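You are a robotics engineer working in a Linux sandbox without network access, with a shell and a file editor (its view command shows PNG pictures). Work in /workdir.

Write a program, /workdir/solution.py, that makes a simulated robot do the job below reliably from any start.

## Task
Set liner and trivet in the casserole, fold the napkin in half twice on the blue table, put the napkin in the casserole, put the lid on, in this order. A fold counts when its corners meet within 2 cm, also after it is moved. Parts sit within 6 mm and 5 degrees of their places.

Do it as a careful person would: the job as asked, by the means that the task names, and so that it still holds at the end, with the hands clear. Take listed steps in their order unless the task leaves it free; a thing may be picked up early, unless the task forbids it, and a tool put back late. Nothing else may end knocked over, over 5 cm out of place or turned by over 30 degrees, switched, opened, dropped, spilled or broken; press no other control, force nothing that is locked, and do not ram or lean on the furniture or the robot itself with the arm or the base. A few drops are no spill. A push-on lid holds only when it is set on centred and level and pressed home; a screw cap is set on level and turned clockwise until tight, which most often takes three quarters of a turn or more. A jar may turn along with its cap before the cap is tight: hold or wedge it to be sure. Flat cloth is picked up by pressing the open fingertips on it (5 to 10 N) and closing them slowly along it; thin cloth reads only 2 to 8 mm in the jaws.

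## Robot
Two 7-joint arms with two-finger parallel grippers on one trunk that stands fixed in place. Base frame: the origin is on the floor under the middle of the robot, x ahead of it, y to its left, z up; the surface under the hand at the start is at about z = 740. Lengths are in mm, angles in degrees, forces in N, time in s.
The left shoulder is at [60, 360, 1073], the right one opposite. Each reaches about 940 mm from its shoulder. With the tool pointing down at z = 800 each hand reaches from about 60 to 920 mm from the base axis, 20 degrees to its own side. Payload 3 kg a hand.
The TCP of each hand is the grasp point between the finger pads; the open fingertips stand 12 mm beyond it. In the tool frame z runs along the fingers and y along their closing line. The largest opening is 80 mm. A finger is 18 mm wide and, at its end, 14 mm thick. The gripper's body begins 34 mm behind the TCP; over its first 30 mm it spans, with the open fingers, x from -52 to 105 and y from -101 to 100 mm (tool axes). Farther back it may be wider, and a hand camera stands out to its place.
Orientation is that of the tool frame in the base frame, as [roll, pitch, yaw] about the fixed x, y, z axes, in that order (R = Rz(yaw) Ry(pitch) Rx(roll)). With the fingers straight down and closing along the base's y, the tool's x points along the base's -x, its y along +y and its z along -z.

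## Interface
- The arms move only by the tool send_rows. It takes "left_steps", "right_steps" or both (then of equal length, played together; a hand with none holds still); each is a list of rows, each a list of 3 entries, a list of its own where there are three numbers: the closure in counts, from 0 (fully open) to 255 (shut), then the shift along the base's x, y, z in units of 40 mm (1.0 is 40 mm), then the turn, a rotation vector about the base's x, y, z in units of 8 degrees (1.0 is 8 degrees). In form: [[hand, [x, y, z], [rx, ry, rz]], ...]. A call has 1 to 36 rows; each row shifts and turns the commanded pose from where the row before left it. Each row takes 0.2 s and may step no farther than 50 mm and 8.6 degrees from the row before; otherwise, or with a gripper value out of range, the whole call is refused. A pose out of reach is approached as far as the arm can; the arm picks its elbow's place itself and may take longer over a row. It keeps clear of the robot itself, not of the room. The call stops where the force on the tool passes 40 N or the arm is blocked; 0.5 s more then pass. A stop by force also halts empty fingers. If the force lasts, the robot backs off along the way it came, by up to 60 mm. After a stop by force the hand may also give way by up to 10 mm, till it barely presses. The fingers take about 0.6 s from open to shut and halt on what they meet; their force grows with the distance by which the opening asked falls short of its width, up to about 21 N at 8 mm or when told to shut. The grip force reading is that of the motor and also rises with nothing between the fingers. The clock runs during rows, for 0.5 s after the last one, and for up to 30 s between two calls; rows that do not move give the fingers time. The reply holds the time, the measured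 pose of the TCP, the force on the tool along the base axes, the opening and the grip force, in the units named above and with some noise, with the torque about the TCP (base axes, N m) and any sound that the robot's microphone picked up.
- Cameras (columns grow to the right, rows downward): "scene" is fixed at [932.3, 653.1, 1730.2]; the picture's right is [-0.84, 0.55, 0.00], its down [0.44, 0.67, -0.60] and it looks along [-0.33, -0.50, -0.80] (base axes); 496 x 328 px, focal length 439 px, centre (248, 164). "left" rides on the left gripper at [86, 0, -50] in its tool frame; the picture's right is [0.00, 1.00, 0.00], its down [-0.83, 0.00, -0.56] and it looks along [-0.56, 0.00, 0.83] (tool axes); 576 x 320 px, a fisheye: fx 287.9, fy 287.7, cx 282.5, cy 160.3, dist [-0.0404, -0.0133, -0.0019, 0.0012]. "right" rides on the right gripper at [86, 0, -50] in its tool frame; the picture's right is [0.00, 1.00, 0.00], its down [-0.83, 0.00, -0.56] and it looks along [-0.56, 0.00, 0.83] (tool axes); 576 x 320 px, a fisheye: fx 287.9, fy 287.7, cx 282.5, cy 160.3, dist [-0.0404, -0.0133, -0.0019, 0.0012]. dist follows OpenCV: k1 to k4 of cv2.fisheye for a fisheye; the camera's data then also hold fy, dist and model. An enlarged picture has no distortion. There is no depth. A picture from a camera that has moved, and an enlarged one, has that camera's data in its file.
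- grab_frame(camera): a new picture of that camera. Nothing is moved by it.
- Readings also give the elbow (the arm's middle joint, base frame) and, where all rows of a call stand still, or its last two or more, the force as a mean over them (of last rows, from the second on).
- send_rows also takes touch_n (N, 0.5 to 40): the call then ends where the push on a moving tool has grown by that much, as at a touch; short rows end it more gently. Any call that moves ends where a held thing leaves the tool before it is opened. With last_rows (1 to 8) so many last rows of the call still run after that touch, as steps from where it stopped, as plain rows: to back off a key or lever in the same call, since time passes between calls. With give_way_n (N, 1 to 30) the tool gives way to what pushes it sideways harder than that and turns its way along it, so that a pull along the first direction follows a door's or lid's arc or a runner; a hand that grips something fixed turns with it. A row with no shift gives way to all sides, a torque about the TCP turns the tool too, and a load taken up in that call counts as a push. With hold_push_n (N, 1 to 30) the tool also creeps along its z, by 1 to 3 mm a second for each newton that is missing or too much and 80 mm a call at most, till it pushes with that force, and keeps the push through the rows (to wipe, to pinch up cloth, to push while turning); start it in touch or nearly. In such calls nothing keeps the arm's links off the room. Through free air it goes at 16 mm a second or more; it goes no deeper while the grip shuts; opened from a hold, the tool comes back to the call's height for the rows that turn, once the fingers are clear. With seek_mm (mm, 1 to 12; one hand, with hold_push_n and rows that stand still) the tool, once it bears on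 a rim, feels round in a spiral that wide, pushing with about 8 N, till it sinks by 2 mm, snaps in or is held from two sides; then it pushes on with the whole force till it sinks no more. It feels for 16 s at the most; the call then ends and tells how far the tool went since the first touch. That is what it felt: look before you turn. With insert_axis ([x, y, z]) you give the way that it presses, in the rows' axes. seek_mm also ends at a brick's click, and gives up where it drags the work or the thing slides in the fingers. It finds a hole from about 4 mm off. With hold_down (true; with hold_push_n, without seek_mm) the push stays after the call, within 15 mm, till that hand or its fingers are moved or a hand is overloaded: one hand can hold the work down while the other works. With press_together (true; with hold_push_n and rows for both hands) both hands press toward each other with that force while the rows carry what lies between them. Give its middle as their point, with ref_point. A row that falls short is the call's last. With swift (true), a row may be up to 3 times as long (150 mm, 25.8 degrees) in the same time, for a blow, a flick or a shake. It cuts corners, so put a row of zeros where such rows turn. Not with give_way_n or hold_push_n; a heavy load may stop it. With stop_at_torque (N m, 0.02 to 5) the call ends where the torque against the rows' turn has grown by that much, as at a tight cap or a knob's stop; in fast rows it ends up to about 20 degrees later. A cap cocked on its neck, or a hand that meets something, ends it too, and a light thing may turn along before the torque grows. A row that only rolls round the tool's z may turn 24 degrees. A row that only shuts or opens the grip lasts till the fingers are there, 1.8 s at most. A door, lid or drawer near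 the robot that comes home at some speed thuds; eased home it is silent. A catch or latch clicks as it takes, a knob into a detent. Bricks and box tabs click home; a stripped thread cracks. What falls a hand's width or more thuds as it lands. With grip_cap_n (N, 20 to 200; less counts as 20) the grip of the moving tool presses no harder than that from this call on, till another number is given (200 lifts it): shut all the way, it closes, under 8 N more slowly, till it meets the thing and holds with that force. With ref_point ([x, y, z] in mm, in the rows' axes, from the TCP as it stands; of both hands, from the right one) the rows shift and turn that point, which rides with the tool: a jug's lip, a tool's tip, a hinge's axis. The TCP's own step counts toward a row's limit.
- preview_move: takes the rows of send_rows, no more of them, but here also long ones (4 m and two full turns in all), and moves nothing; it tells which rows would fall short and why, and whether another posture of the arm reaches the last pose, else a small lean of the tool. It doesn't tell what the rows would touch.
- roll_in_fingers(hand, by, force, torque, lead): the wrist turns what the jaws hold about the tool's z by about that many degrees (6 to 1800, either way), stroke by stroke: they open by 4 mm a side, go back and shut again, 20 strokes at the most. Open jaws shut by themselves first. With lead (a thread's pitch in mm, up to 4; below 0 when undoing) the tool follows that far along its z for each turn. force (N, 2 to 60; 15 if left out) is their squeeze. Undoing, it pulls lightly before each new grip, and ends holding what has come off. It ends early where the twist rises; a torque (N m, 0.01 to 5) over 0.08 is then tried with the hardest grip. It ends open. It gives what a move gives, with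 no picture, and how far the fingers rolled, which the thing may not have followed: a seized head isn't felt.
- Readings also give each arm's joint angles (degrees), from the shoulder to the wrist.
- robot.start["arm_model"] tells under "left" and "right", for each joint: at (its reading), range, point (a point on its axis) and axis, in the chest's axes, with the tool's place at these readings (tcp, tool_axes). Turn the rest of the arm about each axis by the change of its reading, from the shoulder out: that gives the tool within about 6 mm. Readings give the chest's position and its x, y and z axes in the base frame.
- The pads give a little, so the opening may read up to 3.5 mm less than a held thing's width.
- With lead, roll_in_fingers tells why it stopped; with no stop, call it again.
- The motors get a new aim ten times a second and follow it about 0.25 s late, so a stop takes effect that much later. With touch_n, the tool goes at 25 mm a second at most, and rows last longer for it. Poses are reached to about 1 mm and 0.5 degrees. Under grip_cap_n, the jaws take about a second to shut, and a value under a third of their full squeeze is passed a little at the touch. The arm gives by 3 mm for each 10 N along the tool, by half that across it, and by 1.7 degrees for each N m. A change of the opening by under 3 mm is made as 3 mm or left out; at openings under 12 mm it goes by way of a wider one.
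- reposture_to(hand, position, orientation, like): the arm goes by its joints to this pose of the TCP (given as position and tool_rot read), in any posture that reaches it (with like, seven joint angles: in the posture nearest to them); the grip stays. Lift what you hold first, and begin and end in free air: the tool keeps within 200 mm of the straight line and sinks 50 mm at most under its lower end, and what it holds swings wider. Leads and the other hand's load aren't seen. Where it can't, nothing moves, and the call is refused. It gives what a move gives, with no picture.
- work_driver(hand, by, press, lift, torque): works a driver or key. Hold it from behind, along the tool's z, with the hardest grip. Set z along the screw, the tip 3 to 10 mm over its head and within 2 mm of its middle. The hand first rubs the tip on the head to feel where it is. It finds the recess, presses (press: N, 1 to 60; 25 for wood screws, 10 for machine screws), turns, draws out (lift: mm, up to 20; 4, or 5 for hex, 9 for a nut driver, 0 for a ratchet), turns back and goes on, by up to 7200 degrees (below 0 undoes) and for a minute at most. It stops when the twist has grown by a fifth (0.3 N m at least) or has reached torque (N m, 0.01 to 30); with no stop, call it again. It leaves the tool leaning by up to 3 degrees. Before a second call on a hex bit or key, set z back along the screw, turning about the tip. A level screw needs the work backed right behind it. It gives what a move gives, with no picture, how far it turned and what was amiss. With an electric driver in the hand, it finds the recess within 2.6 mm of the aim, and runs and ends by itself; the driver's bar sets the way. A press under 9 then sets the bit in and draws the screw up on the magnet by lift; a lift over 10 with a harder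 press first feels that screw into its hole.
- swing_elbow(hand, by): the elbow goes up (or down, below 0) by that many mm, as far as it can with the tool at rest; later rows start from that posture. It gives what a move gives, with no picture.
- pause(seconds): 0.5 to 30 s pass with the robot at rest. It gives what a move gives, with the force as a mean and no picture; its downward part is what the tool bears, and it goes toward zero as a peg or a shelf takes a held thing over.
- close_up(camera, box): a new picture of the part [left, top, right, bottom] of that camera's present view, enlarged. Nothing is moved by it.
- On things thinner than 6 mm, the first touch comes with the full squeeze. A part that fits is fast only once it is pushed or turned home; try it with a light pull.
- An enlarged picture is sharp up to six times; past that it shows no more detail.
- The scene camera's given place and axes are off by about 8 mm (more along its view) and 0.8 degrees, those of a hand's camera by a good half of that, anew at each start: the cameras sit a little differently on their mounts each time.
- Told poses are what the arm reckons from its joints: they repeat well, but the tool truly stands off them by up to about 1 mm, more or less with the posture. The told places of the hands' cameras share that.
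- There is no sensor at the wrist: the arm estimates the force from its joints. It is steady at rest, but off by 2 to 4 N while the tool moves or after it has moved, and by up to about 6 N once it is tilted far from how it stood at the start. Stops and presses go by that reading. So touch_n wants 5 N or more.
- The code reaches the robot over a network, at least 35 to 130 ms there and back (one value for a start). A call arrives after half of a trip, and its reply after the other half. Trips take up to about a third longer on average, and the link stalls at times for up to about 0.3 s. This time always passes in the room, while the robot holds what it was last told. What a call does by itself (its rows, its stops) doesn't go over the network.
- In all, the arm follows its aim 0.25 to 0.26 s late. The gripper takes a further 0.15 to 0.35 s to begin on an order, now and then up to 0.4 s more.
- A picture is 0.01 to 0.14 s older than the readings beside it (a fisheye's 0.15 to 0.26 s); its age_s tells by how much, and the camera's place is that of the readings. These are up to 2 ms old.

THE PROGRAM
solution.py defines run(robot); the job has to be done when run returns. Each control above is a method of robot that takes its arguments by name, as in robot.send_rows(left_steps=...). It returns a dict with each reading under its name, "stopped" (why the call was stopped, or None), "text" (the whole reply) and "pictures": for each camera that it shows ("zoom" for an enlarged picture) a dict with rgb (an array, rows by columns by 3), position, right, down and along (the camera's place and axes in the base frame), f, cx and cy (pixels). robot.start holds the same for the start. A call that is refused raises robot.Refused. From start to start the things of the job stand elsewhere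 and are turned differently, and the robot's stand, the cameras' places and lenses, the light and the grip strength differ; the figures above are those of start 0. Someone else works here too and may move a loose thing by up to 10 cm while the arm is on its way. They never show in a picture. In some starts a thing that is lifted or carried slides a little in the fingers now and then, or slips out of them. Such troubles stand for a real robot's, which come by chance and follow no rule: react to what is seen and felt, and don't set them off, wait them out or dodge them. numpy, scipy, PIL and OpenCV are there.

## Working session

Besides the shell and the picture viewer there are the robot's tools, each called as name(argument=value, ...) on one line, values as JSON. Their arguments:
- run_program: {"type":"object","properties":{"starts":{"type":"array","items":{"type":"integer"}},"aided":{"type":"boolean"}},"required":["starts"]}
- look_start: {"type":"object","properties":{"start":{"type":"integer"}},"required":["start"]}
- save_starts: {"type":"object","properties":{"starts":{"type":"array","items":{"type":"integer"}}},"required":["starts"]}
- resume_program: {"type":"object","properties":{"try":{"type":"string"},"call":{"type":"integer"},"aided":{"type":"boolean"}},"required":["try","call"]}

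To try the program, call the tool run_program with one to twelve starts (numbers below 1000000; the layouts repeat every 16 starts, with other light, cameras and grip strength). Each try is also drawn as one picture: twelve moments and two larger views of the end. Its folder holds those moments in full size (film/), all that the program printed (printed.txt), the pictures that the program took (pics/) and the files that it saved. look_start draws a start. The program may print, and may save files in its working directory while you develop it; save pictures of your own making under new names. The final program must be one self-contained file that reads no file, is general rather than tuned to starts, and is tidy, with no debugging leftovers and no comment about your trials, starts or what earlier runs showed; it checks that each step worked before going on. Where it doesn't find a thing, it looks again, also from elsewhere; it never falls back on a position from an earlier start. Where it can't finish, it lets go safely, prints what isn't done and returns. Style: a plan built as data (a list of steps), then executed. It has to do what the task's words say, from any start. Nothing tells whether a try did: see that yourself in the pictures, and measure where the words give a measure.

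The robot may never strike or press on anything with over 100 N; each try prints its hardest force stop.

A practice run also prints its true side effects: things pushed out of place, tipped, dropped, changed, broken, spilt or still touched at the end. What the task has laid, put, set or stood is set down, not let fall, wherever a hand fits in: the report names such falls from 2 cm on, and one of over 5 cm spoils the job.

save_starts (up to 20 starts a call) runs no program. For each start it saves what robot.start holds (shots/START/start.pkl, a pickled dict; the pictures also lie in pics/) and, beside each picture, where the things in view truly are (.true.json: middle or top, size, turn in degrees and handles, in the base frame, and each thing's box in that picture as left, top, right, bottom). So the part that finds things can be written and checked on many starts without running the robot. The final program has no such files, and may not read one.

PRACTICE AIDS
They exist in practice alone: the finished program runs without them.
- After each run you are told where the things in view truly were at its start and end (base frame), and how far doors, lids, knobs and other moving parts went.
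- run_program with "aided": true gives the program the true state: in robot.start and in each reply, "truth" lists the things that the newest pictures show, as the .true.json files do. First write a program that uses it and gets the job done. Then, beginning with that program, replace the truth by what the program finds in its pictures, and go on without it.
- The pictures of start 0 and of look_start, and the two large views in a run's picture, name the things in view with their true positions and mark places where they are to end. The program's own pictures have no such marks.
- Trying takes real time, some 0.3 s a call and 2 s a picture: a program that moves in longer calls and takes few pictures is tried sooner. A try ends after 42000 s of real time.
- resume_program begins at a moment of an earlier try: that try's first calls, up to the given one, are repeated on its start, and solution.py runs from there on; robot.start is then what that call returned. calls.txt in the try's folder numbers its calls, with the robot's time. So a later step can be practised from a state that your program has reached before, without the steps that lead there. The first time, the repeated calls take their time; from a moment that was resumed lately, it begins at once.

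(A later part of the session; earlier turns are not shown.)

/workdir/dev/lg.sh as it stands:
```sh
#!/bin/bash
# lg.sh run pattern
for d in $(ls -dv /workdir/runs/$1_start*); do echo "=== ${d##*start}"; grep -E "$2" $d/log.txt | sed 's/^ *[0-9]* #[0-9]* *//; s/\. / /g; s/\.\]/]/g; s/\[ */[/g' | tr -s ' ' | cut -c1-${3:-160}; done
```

```bash
cd /workdir; dev/lg.sh 029 'pinch|holds|release|scoop|cloth.* 1[0-9][0-9]x' 150 | sed 's/before.*gathered/g/; s/ box \[[^]]*\]//; s/cloth \[[^]]*\]//' | awk '/^ *holds True/{printf " h%s%s",$3,$4; next} /^ *holds False/{printf " H!%s%s",$3,$4; next} /line/{ if ($0==last) next; if (n++%1==0) printf "\n%s",$0; last=$0; next} {printf "\n%s",$0}' | head -150
```

```text
=== 0
pinch True w [1.9 5.5] g [17 17 15 14] true [-19 -16 14 17] h[1.95.5] h[1.91.9]
release [1.9 1.9]
 line 135.1 125x257 own [[-60,-130],[-59,129],[-64,130],[-64,-129]] S 260 top 11.0
 line 135.2 125x256 own [[-61,-130],[-59,129],[-64,130],[-64,-129]] S 260 top 11.0
pinch True w [2.9 7.2] g [18 13 16 16] true [13 -20 -20 13] H![2.97.2]
 line 134.9 125x255 own [[-63,-129],[-60,129],[-64,129],[-64,-129]] S 258 top 10.0
pinch False w [4.6 6.2] g [25 11 17 18] true [15 -21 -22 14]
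 line 132.2 126x253 own [[-62,-128],[-59,130],[-64,129],[-64,-126]] S 258 top 11.0
pinch True w [7.2 6.2] g [19 11 15 16] true [13 -18 -18 13] H![7.26.2]
 line 129.8 126x251 own [[-62,-127],[-60,130],[-64,128],[-63,-126]] S 257 top 11.0
pinch False w [8.9 3.6] g [-5 14 20 18] true [16 -19 -19 25]
 line 126.6 126x249 own [[-63,-126],[-62,129],[-66,126],[-63,-121]] S 255 top 12.0
pinch False w [2.4 6.2] g [-2 20 16 18] true [15 -20 -20 22]
 line 122.0 126x248 own [[-62,-124],[-63,130],[-66,127],[-62,-118]] S 254 top 12.0
pinch True w [9.6 4.6] g [24 18 19 25] true [19 -25 -27 17] H![9.64.6]
 line 117.5 125x248 own [[-63,-125],[-61,130],[-65,127],[-63,-120]] S 255 top 13.0
 line 118.4 125x251 own [[-63,-124],[-61,132],[-65,128],[-62,-120]] S 256 top 13.0
 line 118.4 126x250 own [[-63,-124],[-61,131],[-65,128],[-62,-120]] S 256 top 13.0
=== 1
pinch True w [1.6 1.8] g [16 18 14 17] true [-19 -17 14 17] h[1.61.8] h[1.61.6]
release [1.8 1.8]
 line 134.8 125x258 own [[-59,-129],[-56,131],[-64,130],[-64,-129]] S 260 top 13.0
 line 135.0 126x257 own [[-59,-129],[-56,131],[-64,130],[-64,-130]] S 260 top 13.0
pinch True w [2.2 2.3] g [12 10 22 20] true [16 -20 -20 23] H![2.22.3]
 line 131.4 126x254 own [[-64,-125],[-59,130],[-65,128],[-65,-127]] S 258 top 12.0
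pinch False w [3.8 3.8] g [5 19 22 23] true [16 -19 -32 21]
 line 130.5 124x251 own [[-62,-123],[-64,125],[-66,127],[-63,-122]] S 250 top 9.0
pinch True w [2.2 5.9] g [13 13 14 16] true [10 -17 -16 12] h[2.25.9] H![2.22
 line 127.4 124x250 own [[-63,-124],[-61,128],[-66,126],[-53,-117]] S 252 top 14.0
 line 127.4 124x250 own [[-64,-124],[-61,128],[-66,126],[-54,-118]] S 252 top 14.0
 line 127.2 124x250 own [[-62,-124],[-60,128],[-66,126],[-52,-118]] S 252 top 14.0
 line 127.1 124x249 own [[-63,-124],[-61,128],[-67,126],[-53,-118]] S 252 top 14.0
 line 127.2 124x250 own [[-63,-124],[-61,128],[-67,126],[-53,-118]] S 252 top 14.0
=== 2
pinch True w [1.7 1.7] g [16 18 14 16] true [-21 -19 14 18] h[1.71.7] h[1.71.7]
release [1.7 1.7]
 line 135.0 125x256 own [[-60,-128],[-54,130],[-64,129],[-63,-131]] S 261 top 14.0
 line 135.2 124x256 own [[-60,-128],[-53,131],[-63,129],[-63,-130]] S 261 top 14.0
pinch True w [4.1 2 ] g [14 16 18 26] true [10 -23 -30 16] H![4.12
 line 134.8 125x253 own [[-62,-126],[-56,130],[-64,126],[-65,-126]] S 256 top 14.0
pinch True w [4.1 6.5] g [20 18 18 16] true [13 -16 -18 15] h[4.16.5] H![4.12.4]
 line 129.8 126x251 own [[-62,-128],[-60,130],[-64,128],[-63,-127]] S 257 top 12.0
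pinch False w [2.4 4.8] g [22 12 16 19] true [12 -20 -22 12]
 line 129.1 125x251 own [[-65,-126],[-60,129],[-65,127],[-65,-126]] S 256 top 12.0
pinch False w [2.7 3.1] g [20 34 16 25] true [15 -23 -33 15]
 line 124.3 124x246 own [[-62,-125],[-61,131],[-66,127],[-63,-123]] S 256 top 13.0
pinch True w [7.1 5.4] g [18 14 13 22] true [12 -20 -28 11] H![7.15.4]
 line 119.2 126x244 own [[-61,-123],[-57,131],[-65,125],[-62,-121]] S 255 top 13.0
pinch False w [8.8 2 ] g [6 16 17 18] true [14 -19 -28 16]
 line 116.4 125x248 own [[-64,-122],[-56,133],[-67,123],[-62,-124]] S 257 top 15.0
 line 116.5 126x244 own [[-64,-121],[-57,130],[-67,122],[-63,-123]] S 253 top 15.0
 line 116.4 125x246 own [[-64,-121],[-57,131],[-67,122],[-63,-123]] S 253 top 15.0
=== 3
pinch True w [1.9 1.9] g [16 18 12 15] true [-20 -17 11 17] h[1.91.9] h[1.91.9]
release [1.9 1.9]
 line 134.5 126x255 own [[-60,-130],[-58,130],[-64,130],[-63,-129]] S 260 top 12.0
 line 134.5 125x256 own [[-60,-130],[-58,130],[-64,130],[-63,-129]] S 260 top 12.0
 line 134.6 125x256 own [[-60,-130],[-58,130],[-63,130],[-63,-129]] S 260 top 12.0
 line 134.5 126x256 own [[-60,-130],[-59,130],[-64,130],[-63,-129]] S 260 top 12.0
 line 134.7 126x256 own [[-60,-130],[-58,130],[-64,130],[-64,-129]] S 260 top 12.0
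 line 134.4 126x256 own [[-59,-130],[-58,130],[-64,130],[-63,-129]] S 260 top 12.0
 line 134.4 125x257 own [[-59,-130],[-58,130],[-64,129],[-63,-129]] S 260 top 12.0
 line 134.4 125x256 own [[-59,-130],[-58,130],[-64,130],[-63,-129]] S 260 top 12.0
 line 134.4 125x256 own [[-59,-130],[-59,130],[-64,129],[-63,-129]] S 260 top 12.0
=== 6
pinch True w [2 2] g [17 18 13 17] true [-19 -19 13 17] h[22] h[22]
release [2 2]
 line 134.9 125x256 own [[-60,-129],[-57,130],[-64,130],[-64,-129]] S 260 top 12.0
pinch False w [2.3 2.7] g [21 11 16 18] true [15 -20 -21 16]
 line 134.6 124x255 own [[-62,-129],[-59,129],[-64,128],[-65,-129]] S 258 top 10.0
pinch False w [2.3 3.1] g [24 12 22 21] true [19 -23 -24 19]
 line 134.2 125x254 own [[-63,-128],[-60,129],[-64,128],[-65,-128]] S 257 top 11.0
pinch True w [2.3 3.5] g [19 11 15 18] true [13 -18 -19 14] h[2.33.5] h[2.33.5]
release [2.3 3.5]
 line 81.0 127x128 own [[-63,-65],[-60,-61],[-67,-49],[-64,-63]] S 16 top 17.0
 line 81.1 129x131 own [[-63,-65],[-60,-61],[-67,-50],[-64,-63]] S 16 top 17.0
scoop [2.3 4.3]
release [2.3 4.3]
 line 70.3 125x125 own [[-63,-65],[-58,-62],[-62,-51],[-65,-63]] S 15 top 35.0
=== 7
pinch True w [1.8 1.8] g [17 18 14 16] true [-20 -19 14 17] h[1.81.8] h[1.81.8]
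release [1.8 1.8]
 line 135.4 125x258 own [[-60,-130],[-58,130],[-65,128],[-64,-130]] S 260 top 13.0
 line 135.5 125x258 own [[-61,-129],[-58,130],[-65,129],[-65,-129]] S 260 top 13.0
pinch True w [5 2.9] g [18 18 17 17] true [16 -19 -18 16] h[52.9] h[2.52.9]
release [2.5 2.7]
 line 79.7 128x129 own [[-61,-66],[-57,-65],[-64,-52],[-64,-65]] S 15 top 22.0
 line 80.0 129x131 own [[-61,-66],[-57,-64],[-65,-52],[-65,-65]] S 15 top 22.0
scoop [2.3 3.4]
release [2.3 2.5]
 line 66.3 125x127 own [[-57,-70],[-53,-69],[-62,-57],[-63,-64]] S 14 top 38.0
=== 8
pinch True w [1.9 1.9] g [16 18 14 16] true [-20 -17 14 17] h[1.91.9] h[1.91.9]
release [1.9 1.9]
 line 134.6 125x256 own [[-60,-130],[-56,130],[-64,129],[-63,-129]] S 260 top 13.0
 line 134.7 125x256 own [[-60,-130],[-56,129],[-64,129],[-64,-129]] S 260 top 13.0
pinch True w [2.6 4.1] g [14 10 20 22] true [17 -20 -23 18] h[2.64.1] H![2.62.2]
 line 131.3 122x250 own [[-69,-103],[-47,135],[-66,123],[-59,-126]] S 260 top 13.0
pinch True w [4.2 3.9] g [18 11 14 18] true [8 -21 -20 15] h[4.23.9] h[2.63.6]
release [2.6 3.6]
 line 75.8 126x126 own [[-66,-57],[-34,-73],[-58,-54],[-64,-63]] S 36 top 19.0
 line 76.1 127x128 own [[-66,-56],[-34,-73],[-58,-53],[-63,-63]] S 36 top 19.0
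 line 76.2 128x127 own [[-67,-57],[-35,-74],[-58,-54],[-64,-63]] S 36 top 19.0
 line 75.8 127x128 own [[-66,-57],[-34,-74],[-57,-54],[-63,-63]] S 36 top 19.0
 line 76.2 127x127 own [[-66,-56],[-34,-73],[-58,-53],[-64,-63]] S 36 top 19.0
 line 75.8 127x128 own [[-66,-57],[-34,-73],[-57,-54],[-63,-63]] S 36 top 19.0
=== 9
=== 11
pinch True w [1.6 2 ] g [18 17 16 16] true [-19 -18 14 18] h[1.62 h[1.61.6]
release [2 2]
 line 135.0 125x257 own [[-62,-128],[-57,132],[-64,129],[-64,-129]] S 260 top 13.0
 line 135.2 125x258 own [[-63,-128],[-57,132],[-63,130],[-65,-128]] S 260 top 13.0
pinch True w [2.8 4.4] g [22 14 16 18] true [13 -21 -21 13] h[2.84.4] h[2.42.8]
release [2.4 2.8]
 line 80.1 128x128 own [[-65,-64],[-62,-55],[-68,-51],[-66,-64]] S 14 top 22.0
 line 79.9 130x130 own [[-64,-65],[-61,-56],[-67,-52],[-65,-65]] S 14 top 22.0
scoop [2.8 4 ]
release [2.8 4 ]
 line 69.2 126x126 own [[-65,-64],[-63,-59],[-67,-56],[-65,-65]] S 10 top 31.0
=== 12
pinch True w [1.7 1.7] g [18 18 14 16] true [-19 -17 15 18] h[1.71.7] h[1.71.7]
release [1.7 1.7]
 line 135.4 125x256 own [[-61,-130],[-57,130],[-63,129],[-64,-130]] S 260 top 13.0
 line 135.1 125x257 own [[-60,-130],[-57,129],[-64,129],[-63,-131]] S 260 top 13.0
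 line 135.1 124x256 own [[-60,-130],[-57,130],[-63,129],[-63,-130]] S 260 top 13.0
pinch True w [4.8 5 ] g [17 14 16 20] true [15 -20 -20 16] h[4.85 h[4.52.8]
release [2.2 2.5]
 line 80.7 126x128 own [[-62,-65],[-59,-62],[-67,-53],[-64,-65]] S 13 top 21.0
 line 80.6 129x130 own [[-61,-66],[-59,-63],[-66,-54],[-63,-66]] S 13 top 21.0
scoop [2.2 3.1]
release [2.2 3.1]
 line 70.3 126x126 own [[-65,-63],[-61,-56],[-66,-51],[-65,-63]] S 12 top 41.0
=== 13
pinch True w [2 2] g [18 16 14 14] true [-13 -18 14 18] h[22] h[22]
release [2 2]
 line 135.4 125x256 own [[-61,-128],[-57,131],[-65,131],[-66,-128]] S 260 top 13.0
 line 135.6 125x256 own [[-62,-129],[-57,131],[-64,131],[-67,-128]] S 260 top 13.0
pinch True w [2.6 5.7] g [22 14 16 19] true [16 -20 -20 15] h[2.65.7] h[2.63.1]
release [2.6 2.9]
 line 82.1 126x128 own [[-62,-66],[-57,-65],[-67,-53],[-66,-65]] S 15 top 22.0
 line 81.8 129x130 own [[-59,-66],[-54,-64],[-64,-53],[-63,-65]] S 15 top 22.0
scoop [2.6 3.3]
 line 48.6 117x133 own [[-59,-4],[-81,48],[-85,65],[-24,-55]] S 136 top 91.0
 line 50.7 117x134 own [[-60,0],[-82,51],[-87,66],[-25,-53]] S 136 top 91.0
 line 50.2 113x136 own [[-61,-3],[-84,47],[-89,64],[-26,-55]] S 137 top 90.0
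 line 51.4 117x134 own [[-58,-1],[-81,50],[-86,67],[-24,-53]] S 137 top 90.0
=== 15
pinch True w [1.8 1.8] g [16 16 16 15] true [-17 -18 14 18] h[1.81.8] h[1.81.8]
```

```bash
cd /workdir; diff <(sed -n '/^def run/,$p' runs/024_start12/solution.py) /dev/null | cut -c3-200 | head -90; grep -n "def pinch" -A28 runs/024_start12/solution.py | cut -c1-170 | head -60; head -3 runs/024_start12/printed.txt runs/024_start25/printed.txt runs/024_start28/printed.txt runs/024_start30/printed.txt runs/024_start9/printed.txt | grep V
```

```text
20d0
def run(robot):
    x = Y(robot); a = x.a
    v = dict(BASE, **variant([dict(k=k, off1=0, tilt1=0, w1=(34, 40)[k % 2], w=(36, 42)[k // 2 % 2], push=(7, 10)[k // 6], off=0) for k in range(12)]))
    x.snap('scene')
    try:
        a.move('right', np.array([450, -300, 1000.]), tool(90), 40)
        x.fold1(v)
        end, spot = x.fold2(v)
        M = ['stay', 'hump0', 'scoop6', 'hump15', 'scoop14']
        for n in range(3):
            end = x.relay(x.regrip(end, M[(v['k'] + n) % 5]), spot, v)
        if v['k'] < 4:
            a.grip(HANDS, 44); up = end.shifted(10, 40); a.move_pair([end, up])
            for tilt in (30, 45):
                for y in (100, 200):
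                    rows = a.rows_through([Pair(x.edge - 10, y, 760, 90, 98, 8, tilt).poses()])
                    t = robot.preview_move(**{h + '_steps': r for h, r in rows.items()})['text']
                    print(' edge', x.edge, y, tilt, t[-110:].replace('\n', ' '))
    except Trouble as e:
        import traceback; print(traceback.format_exc().split('\n')[1:7:3], 'TROUBLE', str(e)[:80])
210:    def pinch(self, hands, opening, push):
211-        """Presses the open fingertips on cloth and closes them slowly along it."""
212-        self.send({hand: [self.still_row(hand)] * 3 for hand in hands}, hold_push_n=push)
213-        rows = {hand: [] for hand in hands}
214-        for width in [*np.arange(opening - 4, 12, -4), 0, 0, 0]:
215-            for hand in hands:
216-                self.set_opening(hand, width)
217-                rows[hand].append(self.still_row(hand))
218-        self.send(rows, hold_push_n=push)
219-        level = np.mean([self.pose(hand)[0][2] for hand in hands])
220-        self.send({hand: [[255, [0, 0, 0.1], [0, 0, 0]]] * 2 for hand in hands})
221-        return level
222-
223-
224-import time
225-def variant(V):
226-    f = '/workdir/dev/counter'
227-    import fcntl
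228-    with open(f, 'r+') as o:
229-        fcntl.flock(o, fcntl.LOCK_EX); k = int(o.read()); o.seek(0); o.write(str(k + 1)); o.flush()
230-    print('V', *['%s=%s' % i for i in V[k % len(V)].items()])
231-    return V[k % len(V)]
232-CAM = np.array([86.0, 0, -50])
233-BODY = np.array([[x, y, -34] for x in (-52, 35) for y in (-101, -50, 0, 50, 101)] + [[x, y, -34] for x in (70, 105) for y in (-45, 0, 45)], float)
234-class X:
235-    def __init__(s, robot):
236-        s.r = robot; s.a = Arms(robot); s.T = {}
237-        s.take(robot.start)
238-        send = s.a.send
--
355:    def pinch(s, pr, w, push, step=4, creep=False):
356-        s.over(pr, w); z = s.squeeze(w, push, step, creep); s.unload()
357-        return pr._replace(z=z)
358-    def slide(s, h, p, yaw, d):
359-        a = s.a; a.set_opening(h, 30); R = tool(yaw)
360-        a.move(h, at(p, 850), R); a.move(h, at(p, 770), R); a.feel_down(h, 745, 5)
361-        n = int(np.ceil(np.linalg.norm(d) / 5))
362-        a.send({h: [a.still_row(h)] * 2 + [[a.closure[h], (d / n / 40).tolist(), [0, 0, 0]]] * n}, hold_push_n=6)
363-        a.raise_to(h, 800, 10); a.set_opening(h, 80)
364-    def C(s): return np.array(s.T['napkin']['own_corners'])
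365-    def release(s, pr, sg=1, w=28):
366-        a = s.a
367-        a.grip(HANDS, w)
368-        up = pr.shifted(15 * sg, 40)
369-        a.move_pair([pr, up]); a.move_pair([up, up._replace(z=900, tilt=0, gap=pr.gap + 100)], 25)
370-        for h in HANDS: a.set_opening(h, 80)
371-    def view(s, c):
372-        a = s.a
373-        a.move('right', np.array([450, -300, 1000.]), tool(90), 40)
374-        s.look('left', c, 740, -90, 380)
375-    def fold1(s, v):
376-        a = s.a
377-        s.look('left', s.c('napkin'), 740, -90, 380)
378-        C = np.array(s.T['napkin']['own_corners']); c = at(C.mean(0), 0); line = bearing(C[3] + C[0] - C[2] - C[1])
379-        pr = Pair(0, 0, 754, line, 170, 0, 0)
380-        cloth = s.rect(line, 240, -120, 120)
381-        if s.room(c[None], cloth, [pr])[0] < 8:
382-            e = heading(line)
383-            ds = np.arange(0, 90, 5); m = s.room(c + ds[:, None] * e, cloth, [pr]); dd = ds[np.argmax(np.minimum(m, 15))]
V k=9 off1=0 tilt1=0 w1=40 w=36 push=10 off=0
V k=4 off1=0 tilt1=0 w1=34 w=36 push=7 off=0
V k=7 off1=0 tilt1=0 w1=40 w=42 push=10 off=0
V k=8 off1=0 tilt1=0 w1=34 w=36 push=10 off=0
V k=3 off1=0 tilt1=0 w1=40 w=42 push=7 off=0
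```

```bash
cd /workdir; sed -n '/^BASE/p; /    def over/,/    def pinch(s/p' runs/024_start12/solution.py | cut -c1-200; sed -n '/    def fold2/,/    def regrip/p' runs/024_start12/solution.py | cut -c1-220 | head -40; sed -n '/^def run/,$p' dev/src/x_run.py | cut -c1-220 | head -30
```

```text
    def over(s, pr, w):
        a = s.a
        for h in HANDS: a.set_opening(h, w)
        far = pr._replace(gap=max(pr.gap, 210), z=880)
        a.move_all(far.poses())
        a.move_pair([far, pr._replace(gap=max(pr.gap, 150), z=835)], 15)
        a.move_pair([pr._replace(gap=max(pr.gap, 150), z=835), pr._replace(z=800), pr._replace(z=pr.z + 16)], 6)
    def jaws(s, ws, push, hs=HANDS, creep=False):
        a = s.a; rows = {h: [] for h in hs}
        for i, w in enumerate(ws):
            for h in hs:
                a.set_opening(h, w); r = a.still_row(h)
                if creep: r[2] = [0, 0, 0.01 * (-1) ** i]
                rows[h].append(r)
        a.send(rows, hold_push_n=push)
    def squeeze(s, w, push, step=4, creep=False):
        a = s.a
        for h in HANDS: a.feel_down(h, 745, 5)
        s.jaws([w] * 3, push)
        s.jaws([*np.arange(w - step, 12 if not creep else 0, -step), 0, 0, 0] + [0] * 3 * creep, push, creep=creep)
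        return np.mean([a.pose(h)[0][2] for h in HANDS])
    def unload(s):
        s.a.send({h: [[s.a.closure[h], [0, 0, 0.1], [0, 0, 0]]] * 2 for h in HANDS})
    def pinch(s, pr, w, push, step=4, creep=False):
BASE = dict(floor=748, gap=100, lean=8, w=44, off=0, tilt=22, low=12, roff=0, rw=50, rpush=7, clow=28, ctilt=15, cend=45)
    def fold2(s, d1, v):
        a = s.a
        C = np.array(s.T['napkin']['own_corners'])
        e = at(C[3] + C[0] - C[2] - C[1], 0); line = bearing(e) + 90
        d1 = heading(line) * np.sign(heading(line) @ d1)
        c = at(C.mean(0), 0) + d1 * 64
        end = Pair(0, 0, 754 + v['low'], 80, v['gap'] - 2, v['lean'], v['tilt']).shifted(45)
        start = end.shifted(-170)._replace(z=880); mid = end.shifted(-50)._replace(z=784)
        spot, m = s.best(s.rect(80, 134, -128, 100), [end, start, mid, end.shifted(10, tilt=0)], c)
        mv = lambda p: p._replace(x=p.x + spot[0], y=p.y + spot[1])
        end, start, mid = mv(end), mv(start), mv(mid)
        pr = s.pinch(Pair(c[0], c[1], 755, line, v['gap'], v['lean'], 0).shifted(-v['off']), v['w'], 10)
        s.snap('left'); s.snap('right')
        print(' gathered', np.abs((np.array(s.T['napkin']['own_corners']) - C) @ e / np.linalg.norm(e)).round(), a.width('left'), a.width('right'), pr.z)
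        p0 = pr.shifted(0, 5, gap=v['gap'] - 2)
        a.move_pair([p0, p0.shifted(0, 120), start], 10); s.rel('hang', end.ahead)
        a.move_pair([start, mid, end], 7); s.rel('laid', end.ahead)
        s.release(end); s.view(spot); s.rel('free', end.ahead)
        return end
    def stow(s, end, v):
        a = s.a; d = end.ahead; floor = v['floor']
        t = s.T['napkin']; K = np.array(t['corners']); C = np.array(t['own_corners'])
        ax = [at(K[1] - K[0], 0), at(K[2] - K[1], 0)]; u = max(ax, key=lambda q: abs(q @ d) / np.linalg.norm(q)); u = u / np.linalg.norm(u) * np.sign(u @ d)
        line = bearing(u) - 90; line = (line + 90) % 360 - 90; c = K.mean(0); L = np.ptp(K @ u)
        print(' square', round(L), round(np.ptp(K @ heading(line))), 'apex from release', round((c - np.array(end[:3])) @ u + L / 2))
        base = Pair(c[0], c[1], 760, line, v['gap'], v['lean'], 0)
        if v['mode'] == 'crease': sg = 1; pr = base.shifted(L / 2 + v['a'] - v['rw'] / 2); hang = 112; fin_at = 45
        else: sg = -1; pr = base.shifted((C @ u).max() - c @ u + v['a']); hang = 130 - v['a'] - v['rw'] / 2; fin_at = hang - 62 + 8
        pr = s.pinch(pr, v['rw'], v['rpush'])
        C2 = s.rel('regrip', d); s.snap('right'); print('   moved', ((C2 - C) @ u).round(), pr.z)
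        k = s.c('casserole')
        p0 = pr.shifted(0, 5, gap=v['gap'] - 2); p1 = p0.shifted(-20 * sg)._replace(z=floor + 45 + 12 + hang + 20)
        mid = Pair(k[0], k[1], floor + 12 + v['clow'], 72, v['gap'] - 2, v['lean'], 0)
        fin = mid.shifted(sg * fin_at, tilt=sg * v['ctilt'])
        top = mid.shifted(-sg * 68)._replace(z=p1.z)
        a.move_pair([p0, p0.shifted(-20 * sg, hang), p1], 10); s.rel('hang', d); s.snap('right')
        a.move_pair([p1, top], 15)
        low = top._replace(z=floor + 12 + hang + 2)
        a.move_pair([top, low, fin.shifted(-25 * sg, 10), fin], 7); s.rel('laid', mid.ahead); s.snap('right')
        s.release(fin, sg)
def run(robot):
    x = Y(robot); a = x.a
    v = dict(BASE, off1=0, w1=38, tilt1=22, **variant([dict(k=k) for k in range(12)]))
    x.snap('scene')
    try:
        a.move('right', np.array([450, -300, 1000.]), tool(90), 40)
        x.fold1(v)
        P = [('sim', 38, 38, 14), ('seq', 38, 28, 8), ('sim', 45, 45, 11), ('seq', 38, 32, 13), ('sim', 32, 32, 11), ('seq', 44, 36, 10)]
        for n in range(6):
            mode, wl, wr, push = P[(v['k'] + n) % 6]
            C = x.C(); e = at(C[3] + C[0] - C[2] - C[1], 0); e /= np.linalg.norm(e); line = bearing(e) + 90
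            c = at(C.mean(0), 0) + heading(line) * 64
            pr = Pair(c[0], c[1], 755, line, 100, 8, 0)
            if n == 0: x.over(pr, wl)
            a.set_opening('left', wl); a.set_opening('right', wr)
            a.move_all(pr._replace(z=775).poses(), 4); a.move_all(pr._replace(z=761).poses(), 4)
            g = lambda: ((x.C() - C) @ e * [-1, 1, 1, -1]).round().astype(int)[[2, 1, 0, 3]]
            close = lambda w: [*np.arange(w - 4, 12, -4), 0, 0, 0]
            if mode == 'sim':
                x.jaws([wl] * 8, push); x.jaws(close(wl), push); mid = ''
            else:
                x.jaws([wl] * 8, push, ['left']); x.jaws(close(wl), push, ['left']); x.snap('right'); mid = g()
                x.jaws([wr] * 8, push, ['right']); x.jaws(close(wr), push, ['right'])
            x.snap('right'); print('P', mode, wl, wr, push, mid, g(), a.width('left'), a.width('right'), end=' ')
            x.jaws([*np.arange(14, 68, 6)], 8)
            x.unload(); a.move_all(pr._replace(z=785).poses(), 6); x.snap('right'); C = x.C()
            print('lat', (np.array([C[2] - C[1], C[3] - C[0]]) @ e).round().astype(int))
    except Trouble as e:
        import traceback; print(traceback.format_exc().split('\n')[1:7:3], 'TROUBLE', str(e)[:80])
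```

```bash
cd /workdir; grep -n "pinch" runs/029_start1/log.txt | cut -c1-60; ls runs/029_start1/pics/*.png | xargs -n1 basename | tr '\n' ' ' | cut -c500-900; dev/lg.sh 029 'STOP|SHORT' 200 | uniq | grep -v "^===" | awk '{k=substr($0,1,60)} !(k in s){s[k]=1; print}' | head -20
```

```text
30:  235 #135  pinch True w [1.6 1.8] before [126. 126. 122.
37:  296 #159  pinch True w [2.2 2.3] before [161. 156. 130.
41:  339 #177  pinch False w [3.8 3.8] before [137. 152. 128
44:  378 #195  pinch True w [2.2 5.9] before [141. 136. 124.
 176_left.png 179_left.png 185_left.png 186_right.png 191_left.png 192_right.png 200_left.png 205_left.png 206_right.png 211_left.png 212_right.png 219_left.png 225_left.png 226_right.png 230_left.png 231_right.png 242_left.png 248_left.png 249_right.png 254_left.png 260_left.png 261_right.png 266_left.png 272_left.png 273_right.png 278_left.png 283_left.png 284_right.png 290_left.png 295_left.png 
SHORT right row 3 (row 3: joint 1 at its end (1 is at the shoulder); short by 4.0 mm and 0.0 degrees)
SHORT right row 2 (row 2: joint 1, 2 at its end (1 is at the shoulder); short by 9.0 mm and 0.0 degrees)
SHORT right row 1 (row 1: joint 1, 2 at its end (1 is at the shoulder); short by 6.0 mm and 1.0 degrees)
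SHORT right row 1 (row 1: joint 1 at its end (1 is at the shoulder); short by 10.0 mm and 0.0 degrees)
SHORT right row 2 (row 2: joint 1 at its end (1 is at the shoulder); short by 5.0 mm and 0.0 degrees)
SHORT right row 4 (row 4: joint 1, 2 at its end (1 is at the shoulder); short by 8.0 mm and 0.0 degrees)
SHORT right row 9 (row 9: joint 1 at its end (1 is at the shoulder); short by 11.0 mm and 3.0 degrees)
STOP stopped in row 8 (right hand): the arm was blocked (forearm on something outside); the commanded pose is now t [319.9, 478.6, 1079.6] [452.3, -254.5, 1084.8]
STOP stopped in row 2 (left hand): the arm was blocked (arm near the other arm); the commanded pose is now the meas [480.0, 156.1, 834.5] [445.7, 9.3, 835.3]
STOP stopped in row 1 (left hand): the arm was blocked (arm near the other arm); the commanded pose is now the meas [480.0, 156.0, 834.4] [445.6, 9.4, 835.4]
SHORT right row 3 (row 3: joint 1, 2 at its end (1 is at the shoulder); short by 9.0 mm and 0.0 degrees)
STOP stopped in row 4 (left hand): the held thing left the tool; the commanded pose is now the measured one [538.4, 461.9, 821.3] [536.5, -140.9, 1048.7]
STOP stopped in row 13 (right hand): the arm was blocked (forearm on something outside); the commanded pose is now [546.5, 407.9, 899.4] [343.6, -234.2, 1030.3]
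STOP stopped in row 1 (right hand): the arm was blocked (forearm on something outside); the commanded pose is now t [538.4, 226.5, 1059.1] [343.6, -235.6, 1030.5]
STOP stopped in row 11 (right hand): the arm was blocked; the commanded pose is now the measured one [322.4, 484.3, 1076.9] [347.9, -377.3, 1073.4]
STOP stopped in row 2 (right hand): the arm was blocked (forearm on something outside); the commanded pose is now t [323.3, 479.0, 1079.0] [344.7, -382.8, 1070.5]
SHORT left row 1 (row 1: the arm would meet the other arm; short by 5.0 mm and 0.0 degrees)
SHORT left row 24 (row 24: joint 1 at its end (1 is at the shoulder); short by 14.0 mm and 1.0 degrees)
SHORT left row 2 (row 2: joint 1 at its end (1 is at the shoulder); short by 16.0 mm and 1.0 degrees)
SHORT left row 1 (row 1: joint 1 at its end (1 is at the shoulder); short by 3.0 mm and 0.0 degrees)
```

```bash
cd /workdir; grep -h "close" runs/029_start*/log.txt | sed 's/^ *[0-9]* #[0-9]* *rim //; s/close//; s/\[ */[/' | tr -s ' ' | sort | awk '{a[$1]=a[$1] " |" substr($0,length($1)+1)} END{for(k in a) print k, a[k]}'; grep -B1 -m2 "close None" runs/029_start13/log.txt;  grep -B1 -m2 "close None" runs/029_start15/log.txt; grep -h mount runs/029_start13/log.txt; grep -h -E "held|seated" runs/029_start*/log.txt | awk '/held/{h[$4]=h[$4] " " $(NF-0) "/" } /seated/{print $4,$5,$7}' | sort | awk '{a[$1]=a[$1] " " $2 ":" $3} END{for(k in a) print k,a[k]}' | sed 's/True://g'
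```

```text
trivet  | [-0.2 -0.5] su 0.72 | [-0.3 0.7] su 0.64 | [-1. 0.8] su 0.72 | [0. -0.8] su 0.57 | [0.2 -0.2] su 0.58 | [0.3 -0.3] su 0.78 | [0.7 -0.5] su 0.79 | [0.9 -0.7] su 0.66 | [1. -0.7] su 0.62 | [1.3 -1.1] su 0.72 | [1.4 0.1] su 0.72 | [1.6 -1.5] su 0.64 | [1.9 -0.7] su 0.73 | [1.9 -1.4] su 0.67 | [2.2 -2. ] su 0.66 | [2.2 -2.2] su 0.66 | [2.5 -1.9] su 0.65 | [2.6 -1.7] su 0.63 | [2.8 -2.2] su 0.64
liner  | None su 0.19 | [-0.3 1.9] su 0.31 | [0.8 1.3] su 0.43 | [1.1 0.9] su 0.41 | [1.2 1. ] su 0.40 | [1.4 0.3] su 0.42 | [1.4 0.9] su 0.41 | [1.5 -0.4] su 0.41 | [1.8 1. ] su 0.39 | [1.9 0.5] su 0.37 | [1.9 0.9] su 0.42 | [2. 0.5] su 0.37 | [2.2 0.5] su 0.38
lid  | [-0.5 -0.5] su 0.67 | [-0.7 1.1] su 0.60 | [-1.1 0.3] su 0.72 | [-2.5 0.5] su 0.66
   32 #27 mount [ 0.9 -1.8 -3.1] [-4.1  0.7  7.8] scatter 0.48
   55 #46 mount [-0.1 -0.2  1.3] [-2.7  0.9 -5.6] scatter 0.30
trivet  0.74 0.82 0.86 0.86 0.87 0.89 0.89 0.89 0.90 0.91 0.92 0.93
liner  0.92 0.92 0.92 0.94 0.94 0.94 0.94 0.96 0.97 0.97 0.98 0.98
lid  1.02 1.02 1.02 1.02
```

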